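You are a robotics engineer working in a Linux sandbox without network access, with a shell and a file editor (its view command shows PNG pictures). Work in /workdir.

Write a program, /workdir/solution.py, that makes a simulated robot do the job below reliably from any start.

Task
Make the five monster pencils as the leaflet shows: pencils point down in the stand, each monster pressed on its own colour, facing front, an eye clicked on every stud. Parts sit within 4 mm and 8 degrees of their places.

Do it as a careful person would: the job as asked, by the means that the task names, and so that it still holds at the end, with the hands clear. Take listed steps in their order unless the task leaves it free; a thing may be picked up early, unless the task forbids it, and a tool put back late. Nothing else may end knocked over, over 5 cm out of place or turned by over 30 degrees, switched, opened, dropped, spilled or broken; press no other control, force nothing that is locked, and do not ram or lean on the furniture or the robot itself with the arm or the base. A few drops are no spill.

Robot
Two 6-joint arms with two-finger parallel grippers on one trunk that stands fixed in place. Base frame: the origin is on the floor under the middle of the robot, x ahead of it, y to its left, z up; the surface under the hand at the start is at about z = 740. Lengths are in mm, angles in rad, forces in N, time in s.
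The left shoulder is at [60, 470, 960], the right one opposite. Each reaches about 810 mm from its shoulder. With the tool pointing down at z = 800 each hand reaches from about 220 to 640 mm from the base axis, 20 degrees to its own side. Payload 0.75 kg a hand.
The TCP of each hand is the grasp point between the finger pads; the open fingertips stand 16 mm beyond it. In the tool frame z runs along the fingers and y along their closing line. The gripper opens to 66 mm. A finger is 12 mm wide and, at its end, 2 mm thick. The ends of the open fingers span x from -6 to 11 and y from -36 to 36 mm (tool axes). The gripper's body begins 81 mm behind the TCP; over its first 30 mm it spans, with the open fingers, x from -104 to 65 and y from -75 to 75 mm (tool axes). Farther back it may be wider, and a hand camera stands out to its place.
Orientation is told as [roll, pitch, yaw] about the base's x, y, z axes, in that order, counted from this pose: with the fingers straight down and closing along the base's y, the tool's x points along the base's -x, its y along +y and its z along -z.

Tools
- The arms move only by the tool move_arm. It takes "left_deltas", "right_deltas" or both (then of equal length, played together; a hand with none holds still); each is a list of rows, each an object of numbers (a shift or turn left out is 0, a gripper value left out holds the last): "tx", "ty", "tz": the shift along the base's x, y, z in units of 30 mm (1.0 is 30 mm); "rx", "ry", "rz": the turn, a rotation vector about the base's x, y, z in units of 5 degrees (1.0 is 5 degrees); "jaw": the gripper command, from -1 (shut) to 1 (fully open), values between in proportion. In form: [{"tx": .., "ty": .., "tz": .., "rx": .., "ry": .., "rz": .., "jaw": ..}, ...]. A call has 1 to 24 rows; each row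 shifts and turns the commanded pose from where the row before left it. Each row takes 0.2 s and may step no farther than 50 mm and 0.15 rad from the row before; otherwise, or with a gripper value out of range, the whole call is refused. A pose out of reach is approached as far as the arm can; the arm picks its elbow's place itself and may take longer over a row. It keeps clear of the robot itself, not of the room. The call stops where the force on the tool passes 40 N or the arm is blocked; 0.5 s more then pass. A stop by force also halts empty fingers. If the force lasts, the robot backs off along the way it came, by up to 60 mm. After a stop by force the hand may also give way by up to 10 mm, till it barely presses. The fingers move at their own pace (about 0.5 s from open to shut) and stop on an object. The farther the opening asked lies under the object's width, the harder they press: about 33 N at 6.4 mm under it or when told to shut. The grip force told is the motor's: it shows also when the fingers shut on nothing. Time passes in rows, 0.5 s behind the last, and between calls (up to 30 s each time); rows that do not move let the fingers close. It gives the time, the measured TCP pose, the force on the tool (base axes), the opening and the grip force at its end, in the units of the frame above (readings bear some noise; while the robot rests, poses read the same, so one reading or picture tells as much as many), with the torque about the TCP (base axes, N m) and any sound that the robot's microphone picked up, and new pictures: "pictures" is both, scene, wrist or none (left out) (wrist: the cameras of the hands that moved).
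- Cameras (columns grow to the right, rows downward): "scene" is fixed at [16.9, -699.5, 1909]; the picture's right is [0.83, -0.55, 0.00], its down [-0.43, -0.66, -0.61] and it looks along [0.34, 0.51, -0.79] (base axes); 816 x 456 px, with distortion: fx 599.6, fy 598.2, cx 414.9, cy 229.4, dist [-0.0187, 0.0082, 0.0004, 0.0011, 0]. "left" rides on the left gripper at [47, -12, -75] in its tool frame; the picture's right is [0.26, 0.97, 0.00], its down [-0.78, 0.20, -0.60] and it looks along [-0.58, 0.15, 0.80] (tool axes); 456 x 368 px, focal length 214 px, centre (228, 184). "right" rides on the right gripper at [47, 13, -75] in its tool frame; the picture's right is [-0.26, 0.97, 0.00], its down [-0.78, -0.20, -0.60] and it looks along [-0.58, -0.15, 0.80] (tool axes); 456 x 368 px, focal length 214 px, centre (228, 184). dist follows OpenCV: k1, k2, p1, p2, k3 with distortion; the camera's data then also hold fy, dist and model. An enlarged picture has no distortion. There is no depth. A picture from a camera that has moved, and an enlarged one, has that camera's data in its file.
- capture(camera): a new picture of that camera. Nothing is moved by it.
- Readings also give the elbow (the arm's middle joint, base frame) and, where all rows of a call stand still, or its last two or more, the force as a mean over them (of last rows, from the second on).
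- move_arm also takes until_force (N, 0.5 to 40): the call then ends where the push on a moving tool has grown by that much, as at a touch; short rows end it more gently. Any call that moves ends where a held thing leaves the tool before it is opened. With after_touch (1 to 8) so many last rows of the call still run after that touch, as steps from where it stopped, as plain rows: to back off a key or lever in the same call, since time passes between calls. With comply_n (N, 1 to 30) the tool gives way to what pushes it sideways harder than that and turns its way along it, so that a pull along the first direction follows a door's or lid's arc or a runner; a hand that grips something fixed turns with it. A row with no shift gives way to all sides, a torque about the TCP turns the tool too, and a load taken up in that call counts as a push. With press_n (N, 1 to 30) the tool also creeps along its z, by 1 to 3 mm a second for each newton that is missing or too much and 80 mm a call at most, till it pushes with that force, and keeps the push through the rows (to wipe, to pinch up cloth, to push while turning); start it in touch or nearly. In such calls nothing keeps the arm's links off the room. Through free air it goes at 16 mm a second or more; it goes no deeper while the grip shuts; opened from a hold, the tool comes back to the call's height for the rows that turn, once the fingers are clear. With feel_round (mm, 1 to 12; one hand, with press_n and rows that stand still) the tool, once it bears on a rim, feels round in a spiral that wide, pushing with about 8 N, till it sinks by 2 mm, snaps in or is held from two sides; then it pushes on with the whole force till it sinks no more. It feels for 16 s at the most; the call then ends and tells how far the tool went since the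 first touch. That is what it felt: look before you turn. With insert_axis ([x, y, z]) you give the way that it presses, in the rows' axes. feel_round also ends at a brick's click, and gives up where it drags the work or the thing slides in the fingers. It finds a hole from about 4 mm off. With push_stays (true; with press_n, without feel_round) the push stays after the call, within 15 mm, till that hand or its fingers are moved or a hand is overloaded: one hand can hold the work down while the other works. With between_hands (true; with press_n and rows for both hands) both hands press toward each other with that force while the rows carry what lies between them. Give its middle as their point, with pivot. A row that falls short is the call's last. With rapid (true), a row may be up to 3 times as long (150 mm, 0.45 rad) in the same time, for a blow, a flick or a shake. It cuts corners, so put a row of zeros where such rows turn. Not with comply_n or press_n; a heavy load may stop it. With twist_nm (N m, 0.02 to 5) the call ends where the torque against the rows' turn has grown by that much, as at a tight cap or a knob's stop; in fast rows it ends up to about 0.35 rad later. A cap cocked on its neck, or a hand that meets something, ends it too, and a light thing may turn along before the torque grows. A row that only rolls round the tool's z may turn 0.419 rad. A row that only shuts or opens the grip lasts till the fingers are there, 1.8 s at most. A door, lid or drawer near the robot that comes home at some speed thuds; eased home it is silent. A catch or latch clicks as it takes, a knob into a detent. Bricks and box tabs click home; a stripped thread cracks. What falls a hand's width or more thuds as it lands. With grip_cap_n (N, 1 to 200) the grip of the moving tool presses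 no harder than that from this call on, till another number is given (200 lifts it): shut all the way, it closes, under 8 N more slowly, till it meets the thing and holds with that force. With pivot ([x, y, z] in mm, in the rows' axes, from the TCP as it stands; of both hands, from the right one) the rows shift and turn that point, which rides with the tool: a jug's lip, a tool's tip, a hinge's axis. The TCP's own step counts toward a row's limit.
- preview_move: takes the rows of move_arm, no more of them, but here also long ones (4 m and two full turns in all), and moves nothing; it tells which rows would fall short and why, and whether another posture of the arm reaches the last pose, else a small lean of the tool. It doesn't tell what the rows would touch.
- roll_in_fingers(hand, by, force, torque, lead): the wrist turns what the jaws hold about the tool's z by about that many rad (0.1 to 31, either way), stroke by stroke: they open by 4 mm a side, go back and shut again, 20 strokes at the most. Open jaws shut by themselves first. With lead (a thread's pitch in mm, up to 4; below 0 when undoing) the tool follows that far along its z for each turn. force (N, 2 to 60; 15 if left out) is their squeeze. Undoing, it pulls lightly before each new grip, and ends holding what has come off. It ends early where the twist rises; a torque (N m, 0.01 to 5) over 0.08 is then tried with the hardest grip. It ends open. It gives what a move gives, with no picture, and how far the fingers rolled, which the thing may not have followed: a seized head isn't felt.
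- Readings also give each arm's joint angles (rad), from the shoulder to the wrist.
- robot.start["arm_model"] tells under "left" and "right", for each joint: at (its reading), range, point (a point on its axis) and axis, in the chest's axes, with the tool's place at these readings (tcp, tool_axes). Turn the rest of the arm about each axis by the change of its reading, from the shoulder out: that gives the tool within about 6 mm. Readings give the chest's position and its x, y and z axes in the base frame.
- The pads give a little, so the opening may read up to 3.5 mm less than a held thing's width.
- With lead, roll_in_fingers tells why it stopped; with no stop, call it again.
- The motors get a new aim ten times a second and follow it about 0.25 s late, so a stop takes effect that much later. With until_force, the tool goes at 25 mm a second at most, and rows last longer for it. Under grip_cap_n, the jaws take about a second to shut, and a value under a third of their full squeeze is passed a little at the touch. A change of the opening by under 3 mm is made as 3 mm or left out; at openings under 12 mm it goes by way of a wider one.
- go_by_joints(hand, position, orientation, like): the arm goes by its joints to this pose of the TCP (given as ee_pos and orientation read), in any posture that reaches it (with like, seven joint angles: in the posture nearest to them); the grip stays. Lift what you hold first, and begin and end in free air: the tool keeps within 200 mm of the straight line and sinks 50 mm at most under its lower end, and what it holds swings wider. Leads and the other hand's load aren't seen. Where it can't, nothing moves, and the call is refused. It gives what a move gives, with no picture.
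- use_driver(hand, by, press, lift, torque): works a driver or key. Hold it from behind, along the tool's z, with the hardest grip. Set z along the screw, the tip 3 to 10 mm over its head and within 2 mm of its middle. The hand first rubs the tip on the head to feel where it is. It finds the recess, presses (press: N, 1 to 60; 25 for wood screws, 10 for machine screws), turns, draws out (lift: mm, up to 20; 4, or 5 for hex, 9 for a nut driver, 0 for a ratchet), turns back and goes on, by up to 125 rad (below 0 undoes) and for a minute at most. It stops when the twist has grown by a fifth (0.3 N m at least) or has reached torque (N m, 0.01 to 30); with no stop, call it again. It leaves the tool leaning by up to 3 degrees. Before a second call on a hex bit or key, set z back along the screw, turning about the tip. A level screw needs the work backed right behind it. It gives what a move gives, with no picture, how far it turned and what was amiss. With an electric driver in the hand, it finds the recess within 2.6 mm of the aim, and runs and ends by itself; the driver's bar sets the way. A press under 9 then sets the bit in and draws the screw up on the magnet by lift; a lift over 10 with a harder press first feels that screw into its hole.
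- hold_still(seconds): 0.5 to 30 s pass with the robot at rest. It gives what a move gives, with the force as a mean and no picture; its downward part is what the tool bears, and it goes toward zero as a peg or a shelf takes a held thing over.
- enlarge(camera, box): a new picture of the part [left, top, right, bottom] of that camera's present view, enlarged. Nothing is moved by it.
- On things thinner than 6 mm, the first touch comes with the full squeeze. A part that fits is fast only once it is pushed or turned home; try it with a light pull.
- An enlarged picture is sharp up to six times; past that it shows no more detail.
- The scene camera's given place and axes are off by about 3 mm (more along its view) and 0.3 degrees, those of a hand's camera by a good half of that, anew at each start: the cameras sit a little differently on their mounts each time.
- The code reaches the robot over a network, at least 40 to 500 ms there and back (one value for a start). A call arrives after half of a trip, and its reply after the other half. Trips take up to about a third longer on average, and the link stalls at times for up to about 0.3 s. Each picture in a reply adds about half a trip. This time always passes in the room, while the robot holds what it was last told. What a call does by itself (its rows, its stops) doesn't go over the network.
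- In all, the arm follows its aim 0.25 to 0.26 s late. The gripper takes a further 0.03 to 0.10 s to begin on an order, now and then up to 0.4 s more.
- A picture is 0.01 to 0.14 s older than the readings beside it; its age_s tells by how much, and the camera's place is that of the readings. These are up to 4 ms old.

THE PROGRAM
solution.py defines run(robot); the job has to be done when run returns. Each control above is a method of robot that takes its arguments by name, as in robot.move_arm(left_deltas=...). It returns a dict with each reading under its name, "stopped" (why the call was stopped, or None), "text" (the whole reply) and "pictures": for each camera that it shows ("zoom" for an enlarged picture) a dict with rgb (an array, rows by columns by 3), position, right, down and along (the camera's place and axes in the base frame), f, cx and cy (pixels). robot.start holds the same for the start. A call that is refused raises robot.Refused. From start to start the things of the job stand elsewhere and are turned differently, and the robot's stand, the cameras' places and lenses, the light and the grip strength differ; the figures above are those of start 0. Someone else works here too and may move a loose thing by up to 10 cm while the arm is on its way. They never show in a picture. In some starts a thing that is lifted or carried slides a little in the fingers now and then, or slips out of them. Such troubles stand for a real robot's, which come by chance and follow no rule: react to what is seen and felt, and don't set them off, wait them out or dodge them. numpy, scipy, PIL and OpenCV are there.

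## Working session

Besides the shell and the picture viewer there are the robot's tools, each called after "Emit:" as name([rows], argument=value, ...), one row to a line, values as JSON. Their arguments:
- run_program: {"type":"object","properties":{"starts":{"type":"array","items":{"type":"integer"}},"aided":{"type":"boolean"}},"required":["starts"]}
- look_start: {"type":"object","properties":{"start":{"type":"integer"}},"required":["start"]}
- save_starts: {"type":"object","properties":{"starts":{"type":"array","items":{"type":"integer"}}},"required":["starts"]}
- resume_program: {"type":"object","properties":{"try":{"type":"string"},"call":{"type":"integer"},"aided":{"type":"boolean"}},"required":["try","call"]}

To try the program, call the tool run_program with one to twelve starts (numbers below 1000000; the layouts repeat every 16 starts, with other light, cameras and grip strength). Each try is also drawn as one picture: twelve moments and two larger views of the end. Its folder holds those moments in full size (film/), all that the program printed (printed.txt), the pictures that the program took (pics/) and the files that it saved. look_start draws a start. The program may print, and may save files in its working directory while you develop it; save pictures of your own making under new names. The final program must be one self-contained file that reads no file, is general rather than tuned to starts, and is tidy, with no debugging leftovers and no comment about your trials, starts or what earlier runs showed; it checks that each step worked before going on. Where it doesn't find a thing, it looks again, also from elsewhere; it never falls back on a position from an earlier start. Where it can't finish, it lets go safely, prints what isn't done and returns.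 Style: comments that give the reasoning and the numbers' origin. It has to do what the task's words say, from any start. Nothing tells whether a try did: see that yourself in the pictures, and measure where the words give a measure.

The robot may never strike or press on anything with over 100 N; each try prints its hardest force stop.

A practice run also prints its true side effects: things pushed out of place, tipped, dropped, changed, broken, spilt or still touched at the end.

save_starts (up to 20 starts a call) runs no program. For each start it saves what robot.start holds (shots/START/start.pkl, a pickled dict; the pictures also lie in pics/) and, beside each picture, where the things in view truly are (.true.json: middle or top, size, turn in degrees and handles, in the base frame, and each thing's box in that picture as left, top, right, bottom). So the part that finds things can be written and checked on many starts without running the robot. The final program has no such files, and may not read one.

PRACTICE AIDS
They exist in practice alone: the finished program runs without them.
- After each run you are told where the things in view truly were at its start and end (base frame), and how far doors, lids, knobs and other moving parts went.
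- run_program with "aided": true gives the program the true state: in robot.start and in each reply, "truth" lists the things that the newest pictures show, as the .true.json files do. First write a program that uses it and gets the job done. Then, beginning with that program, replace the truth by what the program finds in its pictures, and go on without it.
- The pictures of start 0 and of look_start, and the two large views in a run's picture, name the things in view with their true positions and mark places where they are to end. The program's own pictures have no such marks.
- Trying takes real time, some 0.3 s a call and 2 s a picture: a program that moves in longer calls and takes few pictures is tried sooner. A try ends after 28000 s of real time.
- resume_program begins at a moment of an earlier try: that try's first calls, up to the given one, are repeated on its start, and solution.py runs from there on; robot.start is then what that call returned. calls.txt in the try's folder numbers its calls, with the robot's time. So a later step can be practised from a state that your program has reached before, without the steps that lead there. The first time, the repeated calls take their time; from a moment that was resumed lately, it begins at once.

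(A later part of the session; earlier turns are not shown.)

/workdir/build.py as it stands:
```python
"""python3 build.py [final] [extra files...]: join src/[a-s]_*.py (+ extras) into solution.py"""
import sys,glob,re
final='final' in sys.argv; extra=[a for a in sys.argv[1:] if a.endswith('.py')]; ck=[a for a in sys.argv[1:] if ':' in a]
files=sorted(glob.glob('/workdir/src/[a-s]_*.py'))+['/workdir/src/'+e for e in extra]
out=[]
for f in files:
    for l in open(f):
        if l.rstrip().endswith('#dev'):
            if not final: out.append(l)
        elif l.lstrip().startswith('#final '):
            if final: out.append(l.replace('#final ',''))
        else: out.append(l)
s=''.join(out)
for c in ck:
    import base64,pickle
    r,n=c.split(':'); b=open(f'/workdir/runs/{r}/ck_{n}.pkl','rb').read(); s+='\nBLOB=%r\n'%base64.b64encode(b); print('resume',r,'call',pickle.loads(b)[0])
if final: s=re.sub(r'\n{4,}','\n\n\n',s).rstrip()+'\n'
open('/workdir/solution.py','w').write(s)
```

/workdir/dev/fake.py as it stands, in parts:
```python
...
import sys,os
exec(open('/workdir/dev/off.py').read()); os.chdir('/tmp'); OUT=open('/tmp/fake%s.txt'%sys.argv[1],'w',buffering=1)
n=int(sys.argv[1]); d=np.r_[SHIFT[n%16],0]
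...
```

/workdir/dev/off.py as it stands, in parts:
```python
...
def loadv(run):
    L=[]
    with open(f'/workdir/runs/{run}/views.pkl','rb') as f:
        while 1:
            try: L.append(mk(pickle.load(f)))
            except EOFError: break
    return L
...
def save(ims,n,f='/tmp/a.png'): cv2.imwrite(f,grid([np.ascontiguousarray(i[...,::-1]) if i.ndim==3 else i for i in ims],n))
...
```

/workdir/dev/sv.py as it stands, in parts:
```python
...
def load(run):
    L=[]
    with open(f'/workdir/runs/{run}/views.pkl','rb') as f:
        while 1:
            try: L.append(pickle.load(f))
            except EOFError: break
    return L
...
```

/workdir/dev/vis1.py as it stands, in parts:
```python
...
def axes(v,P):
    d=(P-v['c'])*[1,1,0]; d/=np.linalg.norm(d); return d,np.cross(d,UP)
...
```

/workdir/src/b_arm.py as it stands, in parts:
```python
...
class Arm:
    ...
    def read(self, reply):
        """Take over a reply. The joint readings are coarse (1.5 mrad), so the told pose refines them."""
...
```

```bash
cd /workdir; sed 's/array//g; s/  */ /g' /tmp/033_start103.sum | head -150
```

```text
334:== press_monster green monster time 891.4
349: gripped green monster 37.6 [ 0.4 0.5 -0.8] [ 0.6 0.4 -0.7] ('T', ([2.4, 2.2, 0.6]), -3, 0)
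355: lifted [ 0.1 1.1 50.5] ('T', ([2.5, 2.4, 0.1]), -3, 0)
395: gripped green monster 43.7 [ 0.2 -0. -0.1] [ 0.2 -0.3 -0.5] ('T', ([ 0.1, 1.9, -1. ]), -362, 5)
402: lifted [-0.2 -0.5 49.4] ('T', ([ 0.9, 1.4, -1.6]), -363, 5)
409: hover [0.9 4. 1.7] ('T', ([ 0. , 3.1, -2. ]), -2, 5) ([426.0, 154.0, 842.0], -2.0, 2)
410: imprint [0. 0.3] 0.63 0.63
434: hover [5.6 3.4 1.7] ('T', ([-0.2, 2.9, -1.7]), -3, 5) ([427.0, 153.0, 842.0], -10.0, 3)
435: imprint [0. 0.3] 0.63 0.63
477:== press_monster green monster time 1178.7
492: gripped green monster 43.7 [ 0.4 -0.3 0.1] [ 0.3 0.1 -1.8] ('T', ([ 1.2, 1.7, -0.4]), -354, 4)
498: lifted [ 0. -0.1 48.8] ('T', ([ 1.2, 1.7, -0.5]), -355, 4)
505: hover [7.5 2.2 1.1] ('T', ([-1.7, 3.5, -0.1]), 5, 4) ([428.0, 153.0, 842.0], -6.0, 4)
506: imprint [0. 0.] 0.67 0.67
528: hover [9. 1.1 1.4] ('T', ([-1.2, 2.9, -0.1]), 5, 4) ([429.0, 153.0, 842.0], -1.0, 4)
529: imprint [0. 0.] 0.68 0.68
575:== press_monster green monster time 1331.7
590: gripped green monster 43.9 [ 0.3 -0.4 0.5] [ 0.3 -0.2 -0.8] ('T', ([ 0.3, 1.2, -1.4]), -4, 5)
596: lifted [ 0. -0.1 49.3] ('T', ([ 0.4, 1.1, -1.1]), -4, 5)
603: hover [8.1 2.3 1.6] ('T', ([-1.4, 3.5, -1.8]), -4, 5) ([428.0, 153.0, 842.0], 0.0, 4)
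604: imprint [0. 0.3] 0.64 0.64
617: imprint [0. 0.] 0.62 0.62
629: CLICK [ 4. -0. -32.4]
651: gripped green monster 43.3 [ 0.4 -0.1 -0.4] [ 0.4 0.1 -0.9] ('T', ([-2.4, 1.6, -0.8]), 3, 4)
672: gripped green monster 43.3 [0.2 0.2 0.5] [0.5 0.9 0.5] ('T', ([ 1.1, 3.8, -0.8]), 2, 3)
686:== press_monster purple monster time 1561.9
702: gripped purple monster 34.0 [-0.8 0.6 -0.8] [-0.8 0.2 -1. ] ('T', ([2.4, 4.5, 1. ]), 1, 0)
710: lifted [ 0.8 0.3 50.1] ('T', ([2.3, 4.7, 1.1]), 1, 1)
717: hover [-4.2 2.1 2.2] ('T', ([-0. , 4.7, -0.2]), 0, 1) ([423.0, 87.0, 842.0], -2.0, 1)
718: imprint [0. 0.] 0.64 0.64
730: imprint [0.3 0. ] 0.59 0.59
743: CLICK [ 0.2 1.8 -27.3]
761:== press_monster orange monster time 1718.9
777: gripped orange monster 31.2 [-0.6 -0.4 -0.1] [-0.2 0.6 -0.2] ('T', ([2. , 3.2, 1. ]), 1, 1)
784: lifted [ 1.7 0.6 49.7] ('T', ([2.6, 2.7, 0.7]), 1, 1)
791: hover [-2.7 -3.8 2.4] ('T', ([1. , 3.6, 1. ]), 2, 0) ([423.0, 18.0, 842.0], -2.0, 2)
792: imprint [0. 0.3] 0.79 0.79
804: imprint [0. 0.3] 0.8 0.8
814: CLICK [ 0.7 2.3 -27.9]
831:== press_monster blue monster time 1851.8
846: gripped blue monster 38.0 [ 0.5 -0. 0.2] [0.6 0.2 0.1] ('T', ([3.1, 2.9, 1.2]), -4, 0)
854: lifted [ 2.1 0.7 51.7] ('T', ([3.2, 3.6, 0.9]), -3, 1)
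861: hover [ 3.3 -4.4 1.8] ('T', ([0.9, 3.6, 0.3]), -3, 1) ([426.0, -48.0, 842.0], -12.0, 3)
862: imprint [0. 0.] 0.86 0.86
889: hover [ 4.1 -5.6 2.9] ('T', ([1.4, 3.3, 0.9]), -3, 1) ([426.0, -48.0, 842.0], -12.0, 3)
890: imprint [0. 0.] 0.86 0.86
902: imprint [0. 0.] 0.84 0.84
911: CLICK [ 1.1 3.4 -28.9]
934: gripped blue monster 37.6 [ 0.1 0.1 -0.5] [ 0.1 0.1 -0.7] ('T', ([0.7, 3.5, 0.7]), 1, 2)
949:== press_monster red monster time 2061.7
964: gripped red monster 30.6 [-1.1 0.7 0.8] [-1.1 0.7 0.8] ('T', ([1.5, 4.4, 0.5]), 1, 1)
971: lifted [ 2.5 0.4 51.7] ('T', ([2. , 3.8, 0.2]), 1, 1)
978: hover [ 3.1 -8.4 2.2] ('T', ([1.6, 4.6, 0.5]), 1, 1) ([425.0, -116.0, 842.0], -30.0, 4)
979: imprint [0. 0.] 0.89 0.89
995: imprint [0. 0.] 0.88 0.88
1005: CLICK [ 0.9 2.8 -28.4]
1020:== press_eye green monster time 2186.1
1037: imprint [ 0.9 -1. ] 0.61 0.3
1038: gripped white eye 18.1 [-0.3 0.4 0.2] [-1.8 1.8 1.3] ('T', ([ 0.7, -2.5, -0.1]), -359, 0)
1039: lifted [-1.4 1.1 42.4] ('T', ([ 1.3, -2.4, -0.6]), -359, 1)
1045: hover 0 ('T', ([ 0.8, 6. , -0.9]), 0, 1) ('T', ([-0. , 2.9, -0.3]), 1, 3)
1046: imprint [0. 0.] 0.39 0.39
1059: imprint [0. 0.] 0.37 0.37
1063: NO CLICK [ -3. -3.2 -10. ]
1076: hover 0 ('T', ([ 0.7, 6. , -2.4]), -15, 44) ('T', ([ 0.5, 3.4, -0.6]), 9, 5)
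1077: imprint [4.2 3. ] 0.13 0.06
1088: imprint [0.5 5.1] 0.13 0.07
1096: NO CLICK [ -4.4 -3.5 -15.9]
1104:TROUBLE the eye does not click onto the green monster 1176
1138: gripped green monster 42.8 [-1.1 -0. -1.6] [-1.3 -0.2 -1.8] ('T', ([ 0.3, 2.2, -0.3]), -2, 6)
1152:== press_eye green monster time 2468.2
1156:TROUBLE the eye is not where it was 1236
1175:== press_eye green monster time 2550.4
1189: imprint [ 3.1 -1.4] 0.35 0.08
1190: gripped white eye 19.2 [ 0.7 -0.6 0.7] [-2. 3.6 4.8] ('T', ([ 3.1, -4.3, 1.4]), -1, 2)
1191: lifted [-1.1 -1.3 43.8] ('T', ([ 3. , -4.6, 1.2]), -1, 2)
1197: hover 0 ('T', ([ 5. , -0.9, -0.1]), -1, 0) ('T', ([ 1.3, 3.1, -0.3]), 0, 3)
1198: imprint [0. 0.] 0.51 0.51
1219: hover 0 ('T', ([ 5.3, -0.5, 0.5]), -1, 0) ('T', ([ 2.3, 2.2, -1.2]), 1, 3)
1220: imprint [0. 0.] 0.49 0.49
1234:TROUBLE the eye does not click onto the green monster 1331
1280: gripped green monster 42.8 [ 0.1 0.5 -1.1] [ 1. 1. -0.1] ('T', ([ 1.3, 3.1, -2. ]), -5, 4)
1294:== press_eye green monster time 2847.8
1309: imprint [ 0. -0.7] 0.62 0.62
1310: gripped white eye 17.5 [2.3 1.3 1.3] [1.5 1.6 1.2] ('T', ([4.9, 0.9, 0.7]), 2, 1)
1311: lifted [ 0.1 3.6 37.3] ('T', ([5. , 0.6, 1. ]), 2, 2)
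1317: hover 0 ('T', ([2.5, 3. , 0.6]), 1, 2) ('T', ([ 1.2, 2.7, -0.9]), 1, 3)
1318: imprint [ 0. -0.2] 0.43 0.43
1332: imprint [ 0. -0.2] 0.4 0.4
1337: CLICK [ 2. -0.4 0.2]
1345:== press_eye purple monster time 2959.1
1362: imprint [ 1. -0.2] 0.49 0.2
1363: gripped white eye 17.5 [ 0.2 -0.5 -0.9] [ 0. 0.6 -1.5] ('T', ([2.2, 1.2, 0.8]), -1, 1)
1364: lifted [-0.8 -0. 48.5] ('T', ([2.4, 1.2, 1.3]), -2, 1)
1398: imprint [ 1.2 -0.9] 0.6 0.25
1399: gripped white eye 17.3 [-0. -0.3 0.4] [-0.8 1.2 0.7] ('T', ([3.4, 0.1, 0.4]), -5, 1)
1400: lifted [ 1.6 1.7 43.8] ('T', ([4. , 0.8, 0.3]), -5, 0)
1406: hover 0 ('T', ([ 3.6, 2.8, -0.3]), -5, 2) ('T', ([ 2.9, 2. , -1.2]), -1, 5)
1407: imprint [0. 0.] 0.56 0.56
1421: imprint [0. 0.] 0.57 0.57
1425: CLICK [ 0.8 1.2 -1. ]
1434:== press_eye purple monster time 3140.6
1448: imprint [ 0.5 -0.5] 0.85 0.85
1449: gripped white eye 19.2 [-0.5 -0.3 -0.2] [-2.2 -0.2 1.6] ('T', ([1.5, 5.4, 0.9]), -1, 1)
1450: lifted [-1.2 0.9 51.7] ('T', ([1.3, 6.3, 0.6]), -1, 1)
1456: hover 1 ('T', ([2.3, 7.2, 0.4]), -1, 2) ('T', ([ 2.5, 5.9, -0.7]), -1, 5)
1457: imprint [0. 0.] 0.69 0.69
1477: imprint [-0.2 -0.7] 0.43 0.43
1482: CLICK [ 0.9 0.3 -0.8]
1493:== press_eye orange monster time 3242.5
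1503: imprint [ 0.2 -0.5] 0.65 0.65
1504: gripped white eye 17.5 [ 1.2 -0.1 -0.6] [ 0.5 -0.1 -0.3] ('T', ([5.2, 2.1, 1.2]), -1, 0)
1505: lifted [ 0. 5.3 53.8] ('T', ([5.2, 2.4, 1. ]), -1, 1)
1511: hover 0 ('T', ([2.8, 3.1, 0.9]), -1, 1) ('T', ([2.4, 1.8, 0. ]), -1, 5)
1512: imprint [0. 0.] 0.62 0.62
1528: imprint [0. 0.] 0.61 0.61
1534: CLICK [1.3 0.9 0.1]
1545:== press_eye orange monster time 3349.1
1561: imprint [-0.3 -0.7] 0.8 0.8
1562: gripped white eye 19.4 [0.4 0.3 0.3] [-1.1 -0.5 1.8] False
1563: lifted [ 1.5 2.5 51. ] False
1569: hover 1 False ('T', ([ 0.4, 3. , -0.3]), -1, 3)
1570: imprint [0. 0.] 0.75 0.75
1586: imprint [0. 0.] 0.69 0.69
1590: CLICK [ 0.8 -0.2 0.9]
1600:== press_eye blue monster time 3449.8
1604:TROUBLE the eye is not where it was 1737
1624:== press_eye blue monster time 3552.9
1637: imprint [ 0.7 -0.9] 0.37 0.35
1638: gripped white eye 17.5 [-0.4 0. -0. ] [-1.4 0.5 -0.3] False
1639: lifted [ 1.8 2.9 51.1] False
1671: imprint [ 0.2 -0.3] 0.65 0.65
1672: gripped white eye 17.5 [ 0.1 -0.3 0.2] [-0.4 -0.2 0.4] False
1673: lifted [-1.4 -0. 46.1] False
1679: hover 0 False ('T', ([ 2.5, 3.5, -0.3]), -2, 4)
1680: imprint [0. 0.2] 0.47 0.47
1702:== press_eye red monster time 3708.4
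1706:TROUBLE the eye is not where it was 1859
1726:== press_eye red monster time 3805.1
1732:TROUBLE the eye is not where it was 1899
1761:== press_eye red monster time 3924.0
1766:TROUBLE the eye is not where it was 1947
1787:== press_eye red monster time 4058.0
1791:TROUBLE the eye is not where it was 1985
```

```bash
cd /workdir; for r in 033_start107 033_start103 033_start96 033_start100 032_start80 032_start85 032_start91 031_start64 031_start68 031_start71 031_start75; do echo "# $r"; awk '/== press_monster/{p=1;c=$3} /== turn_front|== press_eye|== check/{p=0} p&&/relaxed/&&$4<800{t=$NF; printf "%s put tilt %s", c, t} p&&/   monster \[/&&/77[0-9]\./{printf " | seen %s", $NF} p&&/  grip /{g=$4" az "$6" tilt "$8} p&&/gripped/{printf " | gripped(%s) gap %s tilt %s", g, $4, $NF} p&&/CLICK|BLOCKED/{print " =>", $1,$2}' runs/$r/o.txt | cut -c1-250; done 2>&1 | grep -v "^ | gripped([a-z]* az [-0-9.]* tilt [0-9.]*) gap [0-9.]* tilt [0-9)]* => CLICK"
```

```text
# 033_start107
 | gripped(right az -12.0 tilt 34.0) gap 43.0 tilt 0)green put tilt 1) | seen 1) | gripped(left az 0.0 tilt 34.0) gap 43.6 tilt 4) => CLICK [
 | gripped(right az 6.0 tilt 46.0) gap 44.2 tilt 0)purple put tilt 3) | seen 1) | gripped(left az -84.0 tilt 34.0) gap 30.4 tilt 1) => CLICK [
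 | gripped(right az 0.0 tilt 28.0) gap 44.0 tilt 0)orange put tilt 2) | seen 2) | gripped(left az -84.0 tilt 40.0) gap 30.6 tilt 1) => NO CLICK
 => BLOCKED 
 => NO CLICK
 => BLOCKED 
orange put tilt 1) | seen 2) | gripped(left az -84.0 tilt 40.0) gap 30.4 tilt 3)orange put tilt 2) | seen 2) | gripped(left az -84.0 tilt 40.0) gap 30.4 tilt 4) => BLOCKED 
 => BLOCKED 
orange put tilt 3) | seen 0) | gripped(left az -84.0 tilt 40.0) gap 30.4 tilt 2)orange put tilt 2) | seen 1) | gripped(left az -84.0 tilt 40.0) gap 30.8 tilt 2) => CLICK [
# 033_start103
 | gripped(right az -90.0 tilt 28.0) gap 37.6 tilt 0)green put tilt 1) | seen 1) | gripped(left az 0.0 tilt 34.0) gap 43.7 tilt 5) => BLOCKED 
 => BLOCKED 
green put tilt 5) | seen 1) | gripped(left az 0.0 tilt 34.0) gap 43.7 tilt 4) => BLOCKED 
 => BLOCKED 
green put tilt 4) | seen 1) | gripped(left az 6.0 tilt 34.0) gap 43.9 tilt 5) => CLICK [
 | gripped(right az 90.0 tilt 34.0) gap 38.0 tilt 0) => BLOCKED 
 => CLICK [
red put tilt 1)
# 033_start96
 | seen 0) | seen 0)
# 033_start100
 | gripped(right az 0.0 tilt 40.0) gap 43.9 tilt 0)purple put tilt 0) | seen 0)
# 032_start80
# 032_start85
# 032_start91
# 031_start64
 | gripped(right az 90.0 tilt 34.0) gap 37.4 tilt 0)green put tilt 2) | seen 1) | seen 1) | seen 1) | seen 1)
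# 031_start68
 | gripped(right az 78.0 tilt 60.0) gap 31.0 tilt 0) => BLOCKED 
 => BLOCKED 
orange put tilt 1) | seen 0) | gripped(left az -174.0 tilt 34.0) gap 44.0 tilt 2) => CLICK [
 | gripped(right az 90.0 tilt 40.0) gap 30.6 tilt 1)red put tilt 1) | seen 2) | gripped(right az 84.0 tilt 40.0) gap 30.6 tilt 2) => CLICK [
# 031_start71
red put tilt 3)
# 031_start75
 | gripped(right az 0.0 tilt 28.0) gap 43.2 tilt 0)green put tilt 0) | seen 1) | seen 1) | seen 1) | seen 1)
```

```bash
cd /workdir; python3 build.py >/dev/null; cat > /tmp/v1.py <<'E'
exec(open('/workdir/dev/off.py').read())
ims=[]
for run,lo,hi in (('033_start103',380,700),('033_start107',600,1100)):
    L=[]
    with open(f'/workdir/runs/{run}/imprints.pkl','rb') as f:
        while 1:
            try: L.append(pickle.load(f))
            except EOFError: break
    for c,k,rgb in L:
        if k=='monster' and lo<c<hi:
            im=cv2.resize(rgb,(200,200)).copy(); cv2.putText(im,str(c),(3,14),0,.5,(255,255,0),1); ims.append(im)
print(len(ims)); save(ims[:32],8)
E
python3 /tmp/v1.py
```

```text
26
```

View /tmp/a.png

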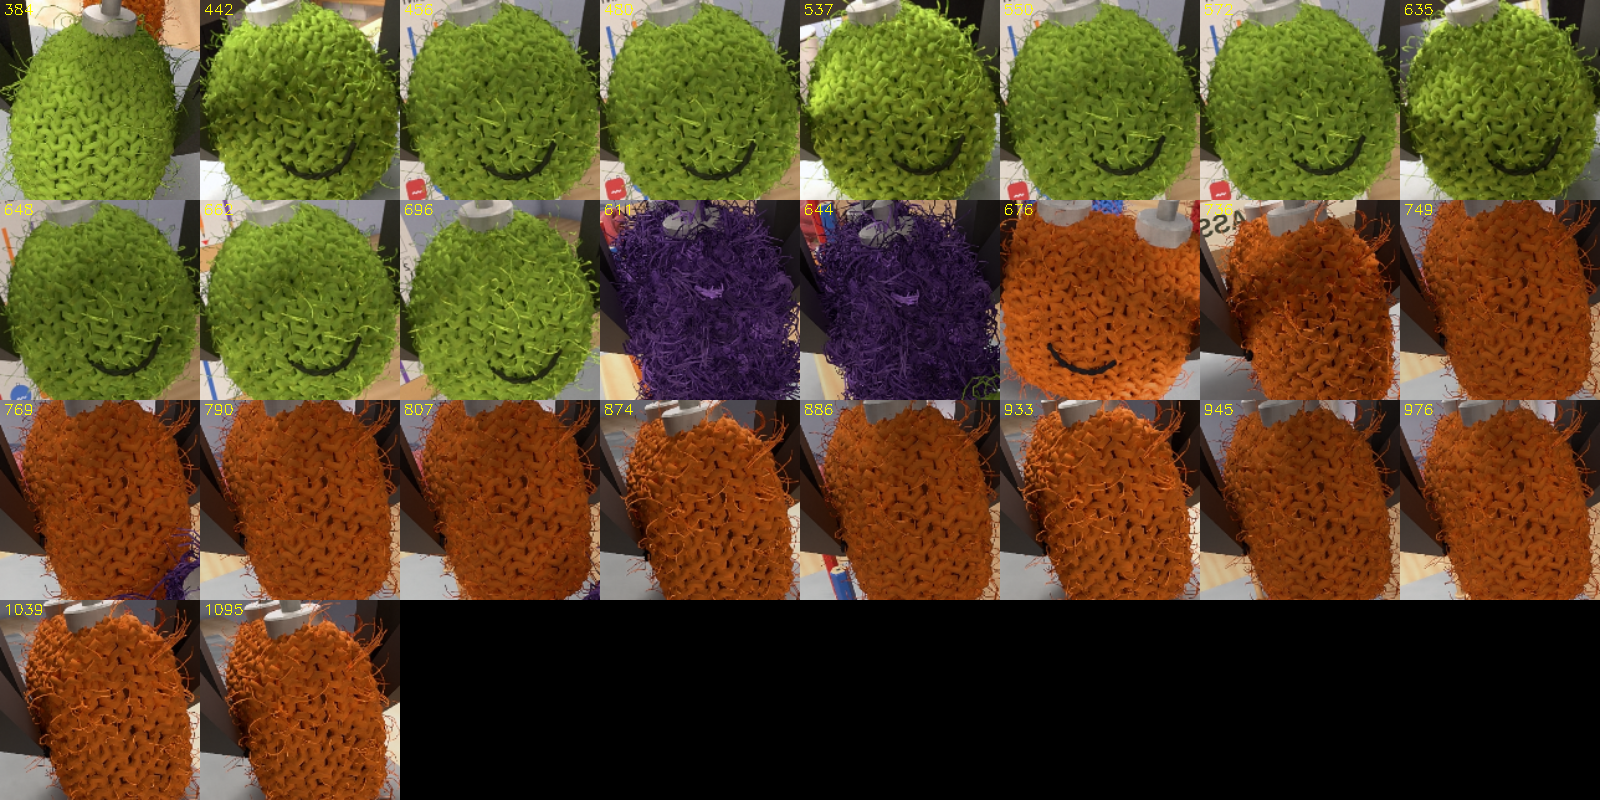

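```bash
cd /workdir; cat > /tmp/v1.py <<'E'
exec(open('/workdir/dev/off.py').read())
ims=[]
V=loadv('033_start103')
for v in V:
    if 'monster' in v.tag or 'front' in v.tag:
        if 380<v.call<1010:
            im=cv2.resize(v.rgb[::-1,::-1],(304,245)).copy(); cv2.putText(im,'%d %s'%(v.call,v.tag),(3,14),0,.5,(255,255,0),1); ims.append(im)
print(len(ims)); save(ims[:12]+ims[22:34],6)
E
python3 /tmp/v1.py
```

```text
42
```

View /tmp/a.png

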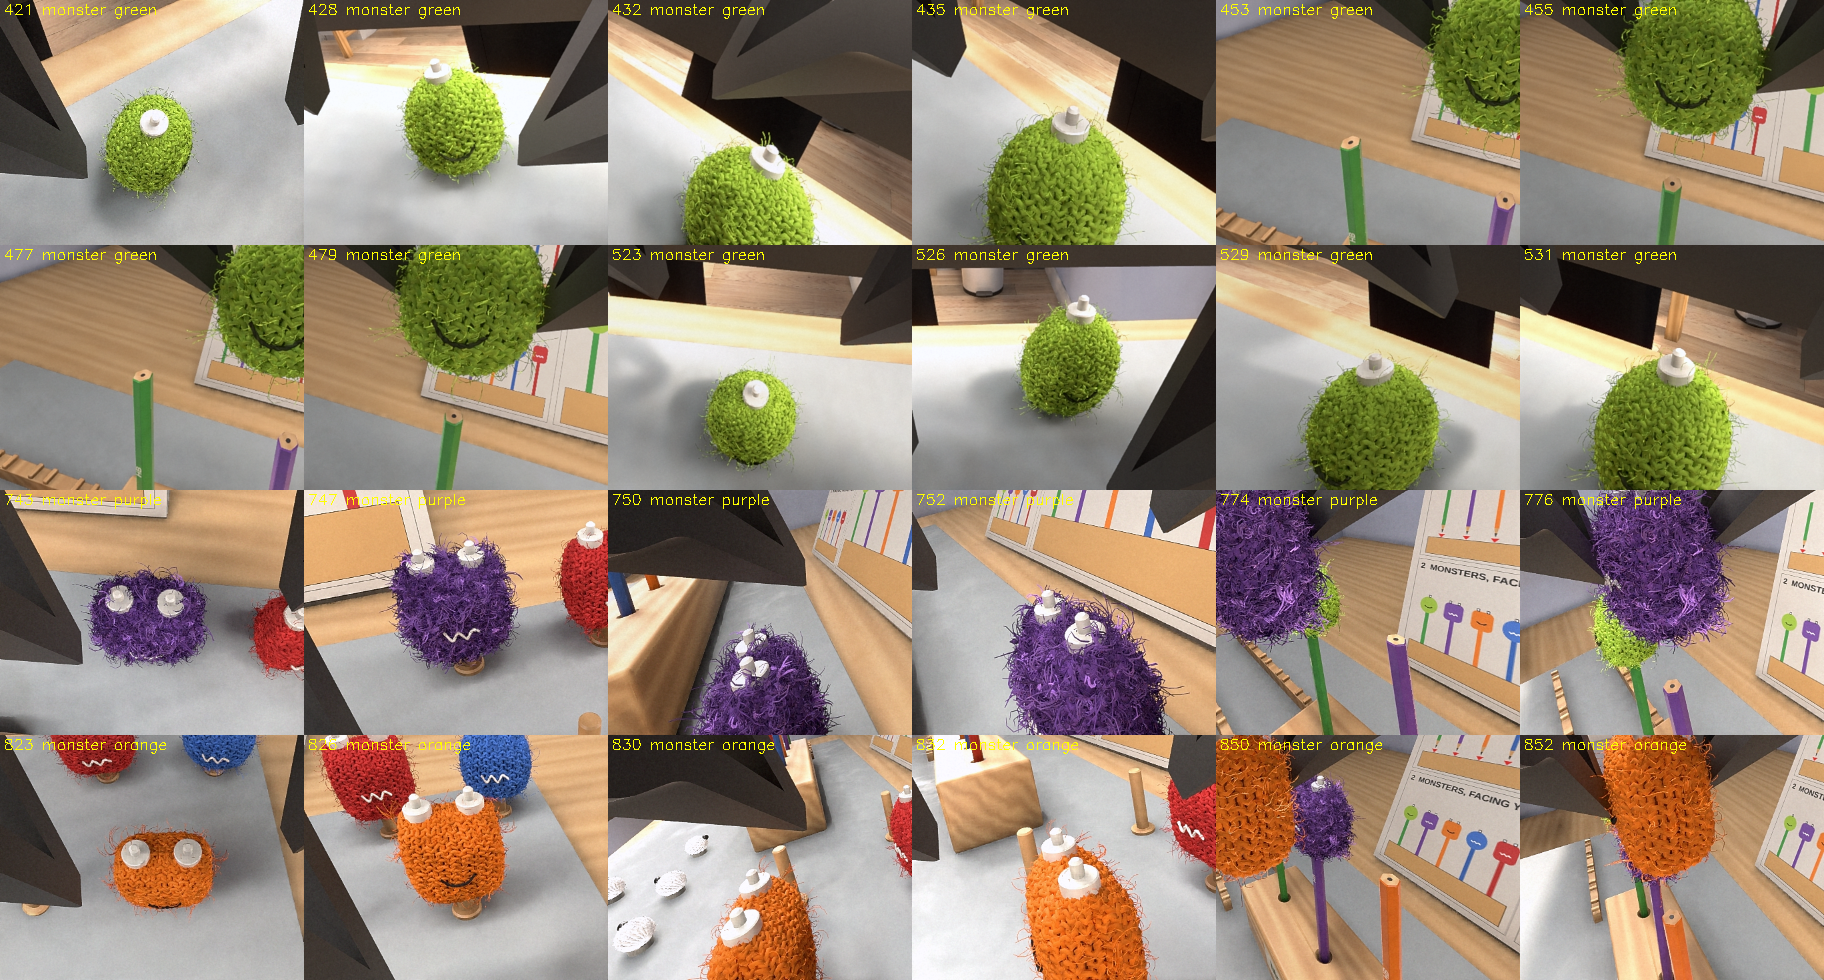

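```bash
cd /workdir; cat src/t_6.py; cut -c1-260 runs/034_start96/o.txt | head -40; cat runs/03[0-3]*/o.txt | grep ">>" | sed 's/^ *>> [0-9]* //' | cut -c1-200 | sed 's/[0-9.-]\+/N/g' | sort | uniq -c | sort -rn | head -20
```

```text
def run(robot):
    rig = Rig(robot, World()); L, Rr = rig.arms
    def show(tag, r):
        print(tag, r['stopped'], [l[:400] for l in r['text'].split('\n') if ':' not in l[:22] or not l.split(':')[0].replace(' ', '_').startswith(('left_', 'right_', 'time', 'chest'))], [k for k in r if not k.startswith(('left_', 'right_'))], (Rr.aim - Rr.reading).round(3) * 1000)
    Rr.park(); L.follow([L.joints(np.array([450., -60, 950]), tool(0, 80))], 20, anew=True, hold=2)
    q0 = Rr.q
    for goal in (Rr.joints(np.array([400., -110, 1020]), tool(60, 60)), Rr.joints(np.array([380., -60, 990]), tool(60, 60))):
        try:
            show('near', Rr.follow([goal], 20, anew=True, hold=2)); print(Rr.clearance(Rr.q, L.solids()), Rr.clearance(goal, L.solids()))
        except Trouble as t: print(t)
        show('back', Rr.follow([q0], 20, anew=True, hold=2))
    rows = [{'tx': 1.2} for _ in range(16)]
    show('far', rig.call('move_arm', right_deltas=rows)); print(Rr.pose()[0])
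    show('back', rig.call('move_arm', right_deltas=[{'tx': -1.2} for _ in range(16)])); print(Rr.pose()[0], Rr.chain(q0)[2])
    _, _, p, R = Rr.chain(PARKED)
    r = rig.call('go_by_joints', hand='right', position=p.tolist(), orientation=Rotation.from_matrix(R @ DOWNWARD).as_euler('xyz').tolist(), like=np.insert(PARKED, 2, 0).tolist()); Rr.aim = PARKED.copy(); show('joints', r)
    for q in Rr.joints(np.array([450., -250, 900]), tool(30, 40)), PARKED:
        show('then', Rr.follow([q], 20, anew=True, hold=2))
  travel right [ 308.1 -406.6 1049.2] 0 room 142.74
     41 heard: snap
      4 stopped in row N (left hand): the force on the tool passed its limit at N N (the readings are from after the stop); the commanded pose is now the measured one
      3 heard: thud, thud
      2 heard: thud
      2 heard: pop
      1 stopped in row N (right hand): the force on the tool passed its limit at N N (the readings are from after the stop); the commanded pose is now the measured one
```

```bash
cd /workdir; grep -n "TROUBLE\|^== \|Traceback" runs/033_start100/o.txt | tail -5; tail -42 runs/033_start100/o.txt | grep -v "down \[\|draw" | cut -c1-200; sed -n '/== press_monster green/,$p' runs/033_start96/o.txt | grep "monster \[\|TROUBLE\|face " | cut -c1-200 | head -40
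```

```text
319:== check_pencil red pencil time 988.7
324:== press_monster green monster time 999.9
388:== turn_front green monster time 1154.2
416:== press_monster purple monster time 1237.7
476:Traceback (most recent call last):
  face right [331.7  92.2 799.5] 0.49
  travel right [309.   78.9 840.3] 0 room 23.81
  face right [333.3  93.5 777.5] 0.6
  travel right [284.   50.5 828.2] 0 room 17.73
   monster [333.4  93.8 776.8] 31.52 pair 32.0 scores 0.7 0.52 0.33 miss 0.16 lean [0. 0.] ([329.0, 91.0, 776.0], 32.0, 0)
  choose 0.75 0.75 None
  grip purple monster left az 0.0 tilt 34.0 slant 0.0 xz -0.56 cost 0.75
  travel right [ 308.1 -406.6 1049.2] 0 room 35.44
   look [-18 -60   0] 23.24 0.59 [18.5] -1.54
  travel left [363.9  42.2 841. ] 2 room 18.47
Traceback (most recent call last):
  File "solution.py", line 2021, in work
    step(rig, part)
    ~~~~^^^^^^^^^^^
  File "solution.py", line 1832, in press_monster
    arm, axes = fetch_turned(rig, monster, upright, world.front() @ turn(2, turns), turns ** 2 + 0.8 * (turns != 0),
                ~~~~~~~~~~~~^^^^^^^^^^^^^^^^^^^^^^^^^^^^^^^^^^^^^^^^^^^^^^^^^^^^^^^^^^^^^^^^^^^^^^^^^^^^^^^^^^^^^^^^
  File "solution.py", line 1777, in fetch_turned
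    arm = fetch(rig, part, placing)
  File "solution.py", line 1764, in fetch
    take(arm, part, grip)
    ~~~~^^^^^^^^^^^^^^^^^
  File "solution.py", line 1677, in take
    grasp(arm, part, grip)
    ~~~~~^^^^^^^^^^^^^^^^^
  File "solution.py", line 1647, in grasp
    top = sight_twice(arm, p + LIFT * out, R, part.place + FLANGE * UP,
  File "solution.py", line 1556, in sight_twice
    first = max(first, look(np.sign(side) * [-60, -50, -40], guess)[0], key=lambda sighting: sighting.score)
                       ~~~~^^^^^^^^^^^^^^^^^^^^^^^^^^^^^^^^^^^^^^^^
  File "solution.py", line 1549, in look
    best = np.argmin(cost + arm.rig.whim(len(q)))
ValueError: attempt to get argmin of an empty sequence

  face right [ 518.  -241.   811.5] 0.3
  face right [ 527.  -239.3  789.5] 1.71
   monster [ 529.5 -234.   795.3] 11.84 pair 0.0 scores 0.93 0.07 0.35 miss 3.3 lean [0. 0.] ([530.0, -242.0, 792.0], 9.0, 0)
TROUBLE the green monster is not as it should be 386
  face right [ 527.  -239.3  811.5] 0.54
  face right [ 533.  -242.7  789.5] 0.68
TROUBLE the right arm was stopped: stopped in row 16 (right hand): the force on the tool passed its limit at 40 N (the readings are from after the stop); the commanded pose is now the measured one 399
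  found green monster [ 554.  -229.   794.5] 1.0
  found purple monster [ 644.  -187.   794.5] 0.99
  found orange monster [ 560.  -301.   794.5] 0.96
  found blue monster [ 650.  -337.   794.5] 1.0
  found red monster [ 647.  -259.   794.5] 0.98
  face right [ 554.  -229.   795.5] 0.65
  face right [ 563.1 -236.   773.5] 1.22
   monster [ 563.1 -236.   773.5] -44.18 pair 0.0 scores 0.72 0.0 0.21 miss 0.0 lean [0. 0.] ([570.0, -232.0, 792.0], -20.0, 0)
TROUBLE the green monster is not as it should be 448
  face right [ 563.1 -236.   795.5] 0.65
  face right [ 573.3 -228.3  773.5] 1.89
   monster [ 568.6 -230.5  785.7] -24.83 pair 0.0 scores 0.76 0.08 0.8 miss 0.51 lean [0. 0.] ([570.0, -232.0, 792.0], -20.0, 0)
TROUBLE the green monster is not as it should be 453
  found green monster [ 557.  -229.   794.5] 1.0
  found purple monster [ 644.  -187.   794.5] 0.99
  found orange monster [ 560.  -301.   794.5] 0.94
  found blue monster [ 650.  -334.   794.5] 1.0
  found red monster [ 647.  -259.   794.5] 0.98
  face right [ 557.  -229.   795.5] 1.72
  face right [ 562.1 -236.2  773.5] 0.91
   monster [ 562.1 -236.2  773.5] -38.18 pair 0.0 scores 0.76 0.0 0.23 miss 0.0 lean [0. 0.] ([570.0, -232.0, 792.0], -20.0, 0)
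TROUBLE the green monster is not as it should be 492
```

```bash
cd /workdir; cut -c1-400 runs/034_start96/printed.txt | tail -12; cat > /tmp/v1.py <<'E'
exec(open('/workdir/dev/off.py').read())
ims=[]
V=[v for v in loadv('033_start96') if 375<v.call<460]+loadv('033_start100')[-3:]
for v in V:
    im=cv2.resize(v.rgb[::-1,::-1],(380,306)).copy(); cv2.putText(im,'%d %s'%(v.call,v.tag),(3,14),0,.5,(255,0,0),1); ims.append(im)
print(len(ims)); save(ims,5)
E
python3 /tmp/v1.py
```

```text
  File "solution.py", line 2081, in run
    show('near', Rr.follow([goal], 20, anew=True, hold=2)); print(Rr.clearance(Rr.q, L.solids()), Rr.clearance(goal, L.solids()))
                 ~~~~~~~~~^^^^^^^^^^^^^^^^^^^^^^^^^^^^^^^
  File "solution.py", line 371, in follow
    aims += list(self.between(aims[-1], q - self.offset + hang + slack, min(size, 28)))
                 ~~~~~~~~~~~~^^^^^^^^^^^^^^^^^^^^^^^^^^^^^^^^^^^^^^^^^^^^^^^^^^^^^^^^^
  File "solution.py", line 303, in between
    n = int(max(norm((q1 - q0) * lever) / step, np.abs(q1 - q0).sum() / 0.145)) + 1   # a row turns 0.15 at most
        ~~~^^^^^^^^^^^^^^^^^^^^^^^^^^^^^^^^^^^^^^^^^^^^^^^^^^^^^^^^^^^^^^^^^^^^
ValueError: cannot convert float NaN to integer
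11
```

View /tmp/a.png

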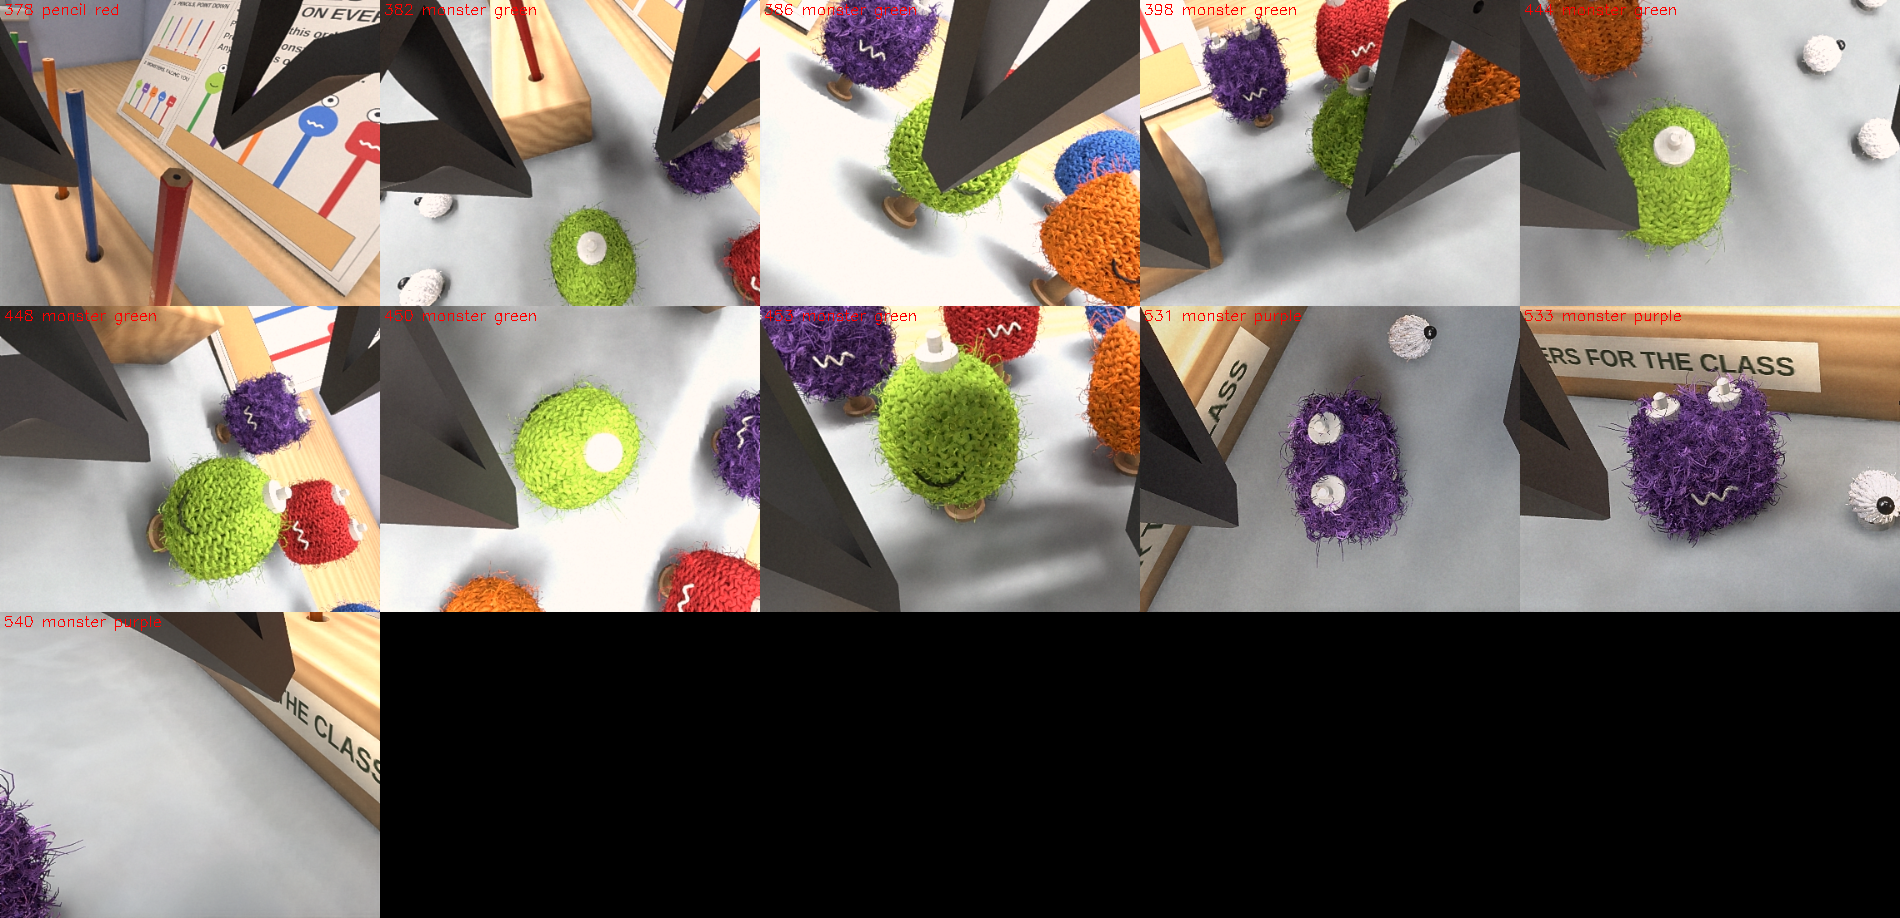

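```bash
cd /workdir; cat > /tmp/v1.py <<'E'
exec(open('/workdir/dev/off.py').read())
for v in loadv('033_start100')[-3:]:
    print(v.call,v.place,v.axes[:,2]*10,[(t['name'],t['centre'],t['yaw']) for t in v.truth if 'purple' in t['name'] and 'monster' in t['name']], [(p.round(),g) for (p,R),g in v.hands])
E
python3 /tmp/v1.py; ls runs/033_start100; tail -5 runs/033_start100/calls.txt | cut -c1-200; cat runs/033_start100/printed.txt | tail; cat dev/ed.py
```

```text
531 [283.3  83.4 936.8] [ 3.  -1.2 -9.5] [] [(array([ 306.,  407., 1062.]), 65.9), (array([307.,  77., 851.]), 65.9)]
533 [212.6  21.5 885.7] [ 8.1  3.1 -5. ] [] [(array([ 306.,  407., 1062.]), 65.9), (array([282.,  49., 836.]), 65.9)]
540 [302.3  -5.5 876.1] [ 7.2  6.1 -3.3] [] [(array([363.,  45., 842.]), 65.9), (array([ 305., -407., 1067.]), 65.9)]
calls.txt
ck_141.pkl
ck_145.pkl
ck_196.pkl
ck_200.pkl
ck_248.pkl
ck_252.pkl
ck_299.pkl
ck_303.pkl
ck_357.pkl
ck_360.pkl
ck_433.pkl
ck_467.pkl
ck_87.pkl
film
film.png
imprints.pkl
o.txt
over.pkl
pics
printed.txt
solution.py
views.pkl
536 1386.5 s move_arm
537 1392.1 s move_arm
538 1397.7 s move_arm
539 1398.8 s move_arm
540 1399.1 s enlarge
CRASH
def sub(f,a,b,cnt=1):
    f='/workdir/src/'+f; s=open(f).read(); assert a in s,(f,a[:60]); open(f,'w').write(s.replace(a,b,cnt))
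def between(f,a,b,new):
    f='/workdir/src/'+f; s=open(f).read(); i=s.index(a); j=s.index(b,i) if b else len(s); open(f,'w').write(s[:i]+new+s[j:])
def add(f,t): open('/workdir/src/'+f,'a').write(t)
```

```bash
cd /workdir; sed -n '1096,1175p;1234,1262p' runs/033_start103/o.txt | grep -v "travel\|draw\|down \[\|look \[\|settle" | sed 's/array//g; s/  */ /g' | cut -c1-250; echo ...; sed -n '1600,1800p' runs/033_start103/o.txt | grep "  eye\|TROUBLE\|relaxed\|heard\|choose" | sed 's/array//g; s/  */ /g' | cut -c1-250
```

```text
 NO CLICK [ -4.4 -3.5 -15.9]
 BLOCKED
TROUBLE the eye does not click onto the green monster 1176
 relaxed [281.6 184.2 758.9] 149.42 [-5.5 3.4 0.8] 17.5 ('T', ([-3.4, -0.8, -6.1]), -96, 121)
 opened [0.6 0.3 0.4] 25.5 ('T', ([-2.4, -3.8, 0.9]), -120, 122)
CHECKPOINT 1199 1199
== turn_front green monster time 2386.5
 face left [429.5 165.4 950.4] 0.64
 face left [431.1 164.2 928.4] 0.55
 monster [431. 162.8 927.9] -12.33 pair -1.2 scores 0.86 0.55 0.62 miss 0.24 lean [-0.1 4.5] ([429.0, 162.0, 929.0], -11.0, 5)
 grip green monster left az -6.0 tilt 34.0 slant 0.0 xz -0.56 cost 0.89
 twice [430.3 166.2 949.7] d [-0.8 3.3 -0.2] miss 0.22 scores 0.69 0.52
 gripped green monster 42.8 [-1.1 -0. -1.6] [-1.3 -0.2 -1.8] ('T', ([ 0.3, 2.2, -0.3]), -2, 6)
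 turn [0.7 0. 0.7] [ 0.3 -0.9 -0.1] [-6. 6. 0.1]
 relaxed [430.9 166.2 928.4] -0.1 [-6. 6. 0.1] 42.6 ('T', ([ 0.9, 2.2, -0.6]), -3, 6)
 opened [ 0.1 -0.9 0.3] 60.6 ('T', ([ 0.9, 8.2, -0.6]), -3, 3)
 face left [430.9 166.2 950.4] 0.8
 face left [430.9 159.5 928.4] 0.44
 monster [430.9 159.8 928.2] 3.08 pair -0.1 scores 0.94 0.58 0.64 miss 0.64 lean [0. 2.7] ([430.0, 158.0, 929.0], 3.0, 3)
CHECKPOINT 1233 1233
== press_eye green monster time 2468.2
 face left [281. 183. 756.7] 0.32
 eye [283.5 190.8 756.7] 111.92 scores 0.82 0.17 8.03 ([284.0, 188.0, 758.0], 269.0, 122)
TROUBLE the eye is not where it was 1236
 stand [424. 23. 803.] 0.58
 eyes [([271.0, -202.0], 0.56), ([326.0, -216.0], 0.56), ([329.0, -291.0], 0.54), ([270.0, -139.0], 0.54), ([324.0, -166.0], 0.54), ([270.0, -245.0], 0.53), ([269.0, -300.0], 0.52), ([502.0, 46.0], 0.25)] (([535. , -42. , 761.8]), np.float64(0.196135
CHECKPOINT 1268 1268
== press_eye green monster time 2550.4
TROUBLE the eye does not click onto the green monster 1331
 relaxed [281.8 181.8 774.8] -58.63 [-5.5 1.5 11.4] 17.9 ('T', ([-0.2, -6.2, -2.2]), 2, 14)
 opened [-2.6 2.7 -3.9] 25.8 ('T', ([-0.2, -8.2, -3.2]), 2, 12)
 stand [422. 23. 803.] 0.49
 found green monster [527. 155. 795.] 0.31
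...
 eye [502.5 -61.8 756.7] 120.07 scores 0.12 0.0 12.94 ([431.0, 30.0, 961.0], -1.0, 3)
TROUBLE the eye is not where it was 1737
 eyes [([269.0, -245.0], 0.52), ([503.0, -253.0], 0.23), ([501.0, 45.0], 0.18)] (([677. , -36. , 761.8]), np.float64(0.1442076563835144))
 eye [ 279.3 -248.1 756.7] -21.69 scores 0.99 0.76 9.32 ([431.0, 30.0, 961.0], -1.0, 3)
 choose 1.67 4.33 (([329.1, -98.6, 756.7]), np.float64(-120.0))
 relaxed [329.6 -98.4 759.4] -119.9 [7.2 8.9 8.3] 17.5 False
 eye [ 330.7 -100.8 756.7] -116.77 scores 0.9 0.67 9.77 ([431.0, 30.0, 961.0], 0.0, 3)
 choose 0.36 0.36 None
 >> 1848 heard: snap
 relaxed [436.1 -50.9 960.4] 0.77 [ 6.3 5.8 13.8] 17.5 False
 eye [ 500.6 -263.9 756.7] -102.47 scores 0.15 0.0 11.15 ([432.0, 30.0, 961.0], 0.0, 3)
TROUBLE the eye is not where it was 1859
 eyes [([504.0, 46.0], 0.26), ([489.0, 6.0], 0.13)] (([650. , 155. , 761.8]), np.float64(0.13178133964538574))
 eye [498.5 34.1 756.7] -114.9 scores 0.35 0.0 13.07 ([432.0, 30.0, 961.0], 0.0, 3)
TROUBLE the eye is not where it was 1899
 eyes [([669.0, 10.0], 0.22), ([512.0, -71.0], 0.19)] (([704. , 26. , 761.8]), np.float64(0.1838970184326172))
 eye [518.2 -68. 756.7] 26.21 scores 0.21 0.0 6.9 ([432.0, 30.0, 961.0], 0.0, 3)
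TROUBLE the eye is not where it was 1947
 eyes [([540.0, -254.0], 0.29), ([693.0, -79.0], 0.17)] (([691. , 88. , 761.8]), np.float64(0.13549280166625977))
 eye [ 545.7 -245.1 756.7] 57.42 scores 0.35 0.0 10.59 ([432.0, 30.0, 961.0], 0.0, 3)
TROUBLE the eye is not where it was 1985
```

```bash
cd /workdir; cat > /tmp/v1.py <<'E'
exec(open('/workdir/dev/off.py').read())
ims=[]
V=[v for v in loadv('033_start103') if 1225<v.call<1290 or 1730<v.call<1740 or v.call>1850]
for v in V:
    im=cv2.resize(v.rgb[::-1,::-1],(304,245)).copy(); cv2.putText(im,'%d %s'%(v.call,v.tag),(3,14),0,.5,(255,0,0),1); ims.append(im)
print(len(ims)); save(ims,6)
print([(t['centre'],t['yaw'],t['tilt']) for t in V[-1].truth if t['name'].endswith('eye')])
E
python3 /tmp/v1.py
```

```text
13
[([284.0, 190.0, 758.0], -180.0, 122), ([431.0, 159.0, 961.0], -88.0, 4), ([435.0, 99.0, 960.0], -85.0, 4), ([432.0, 30.0, 961.0], -90.0, 3), ([282.0, 190.0, 778.0], -155.0, 11), ([436.0, 78.0, 961.0], -85.0, 4)]
```

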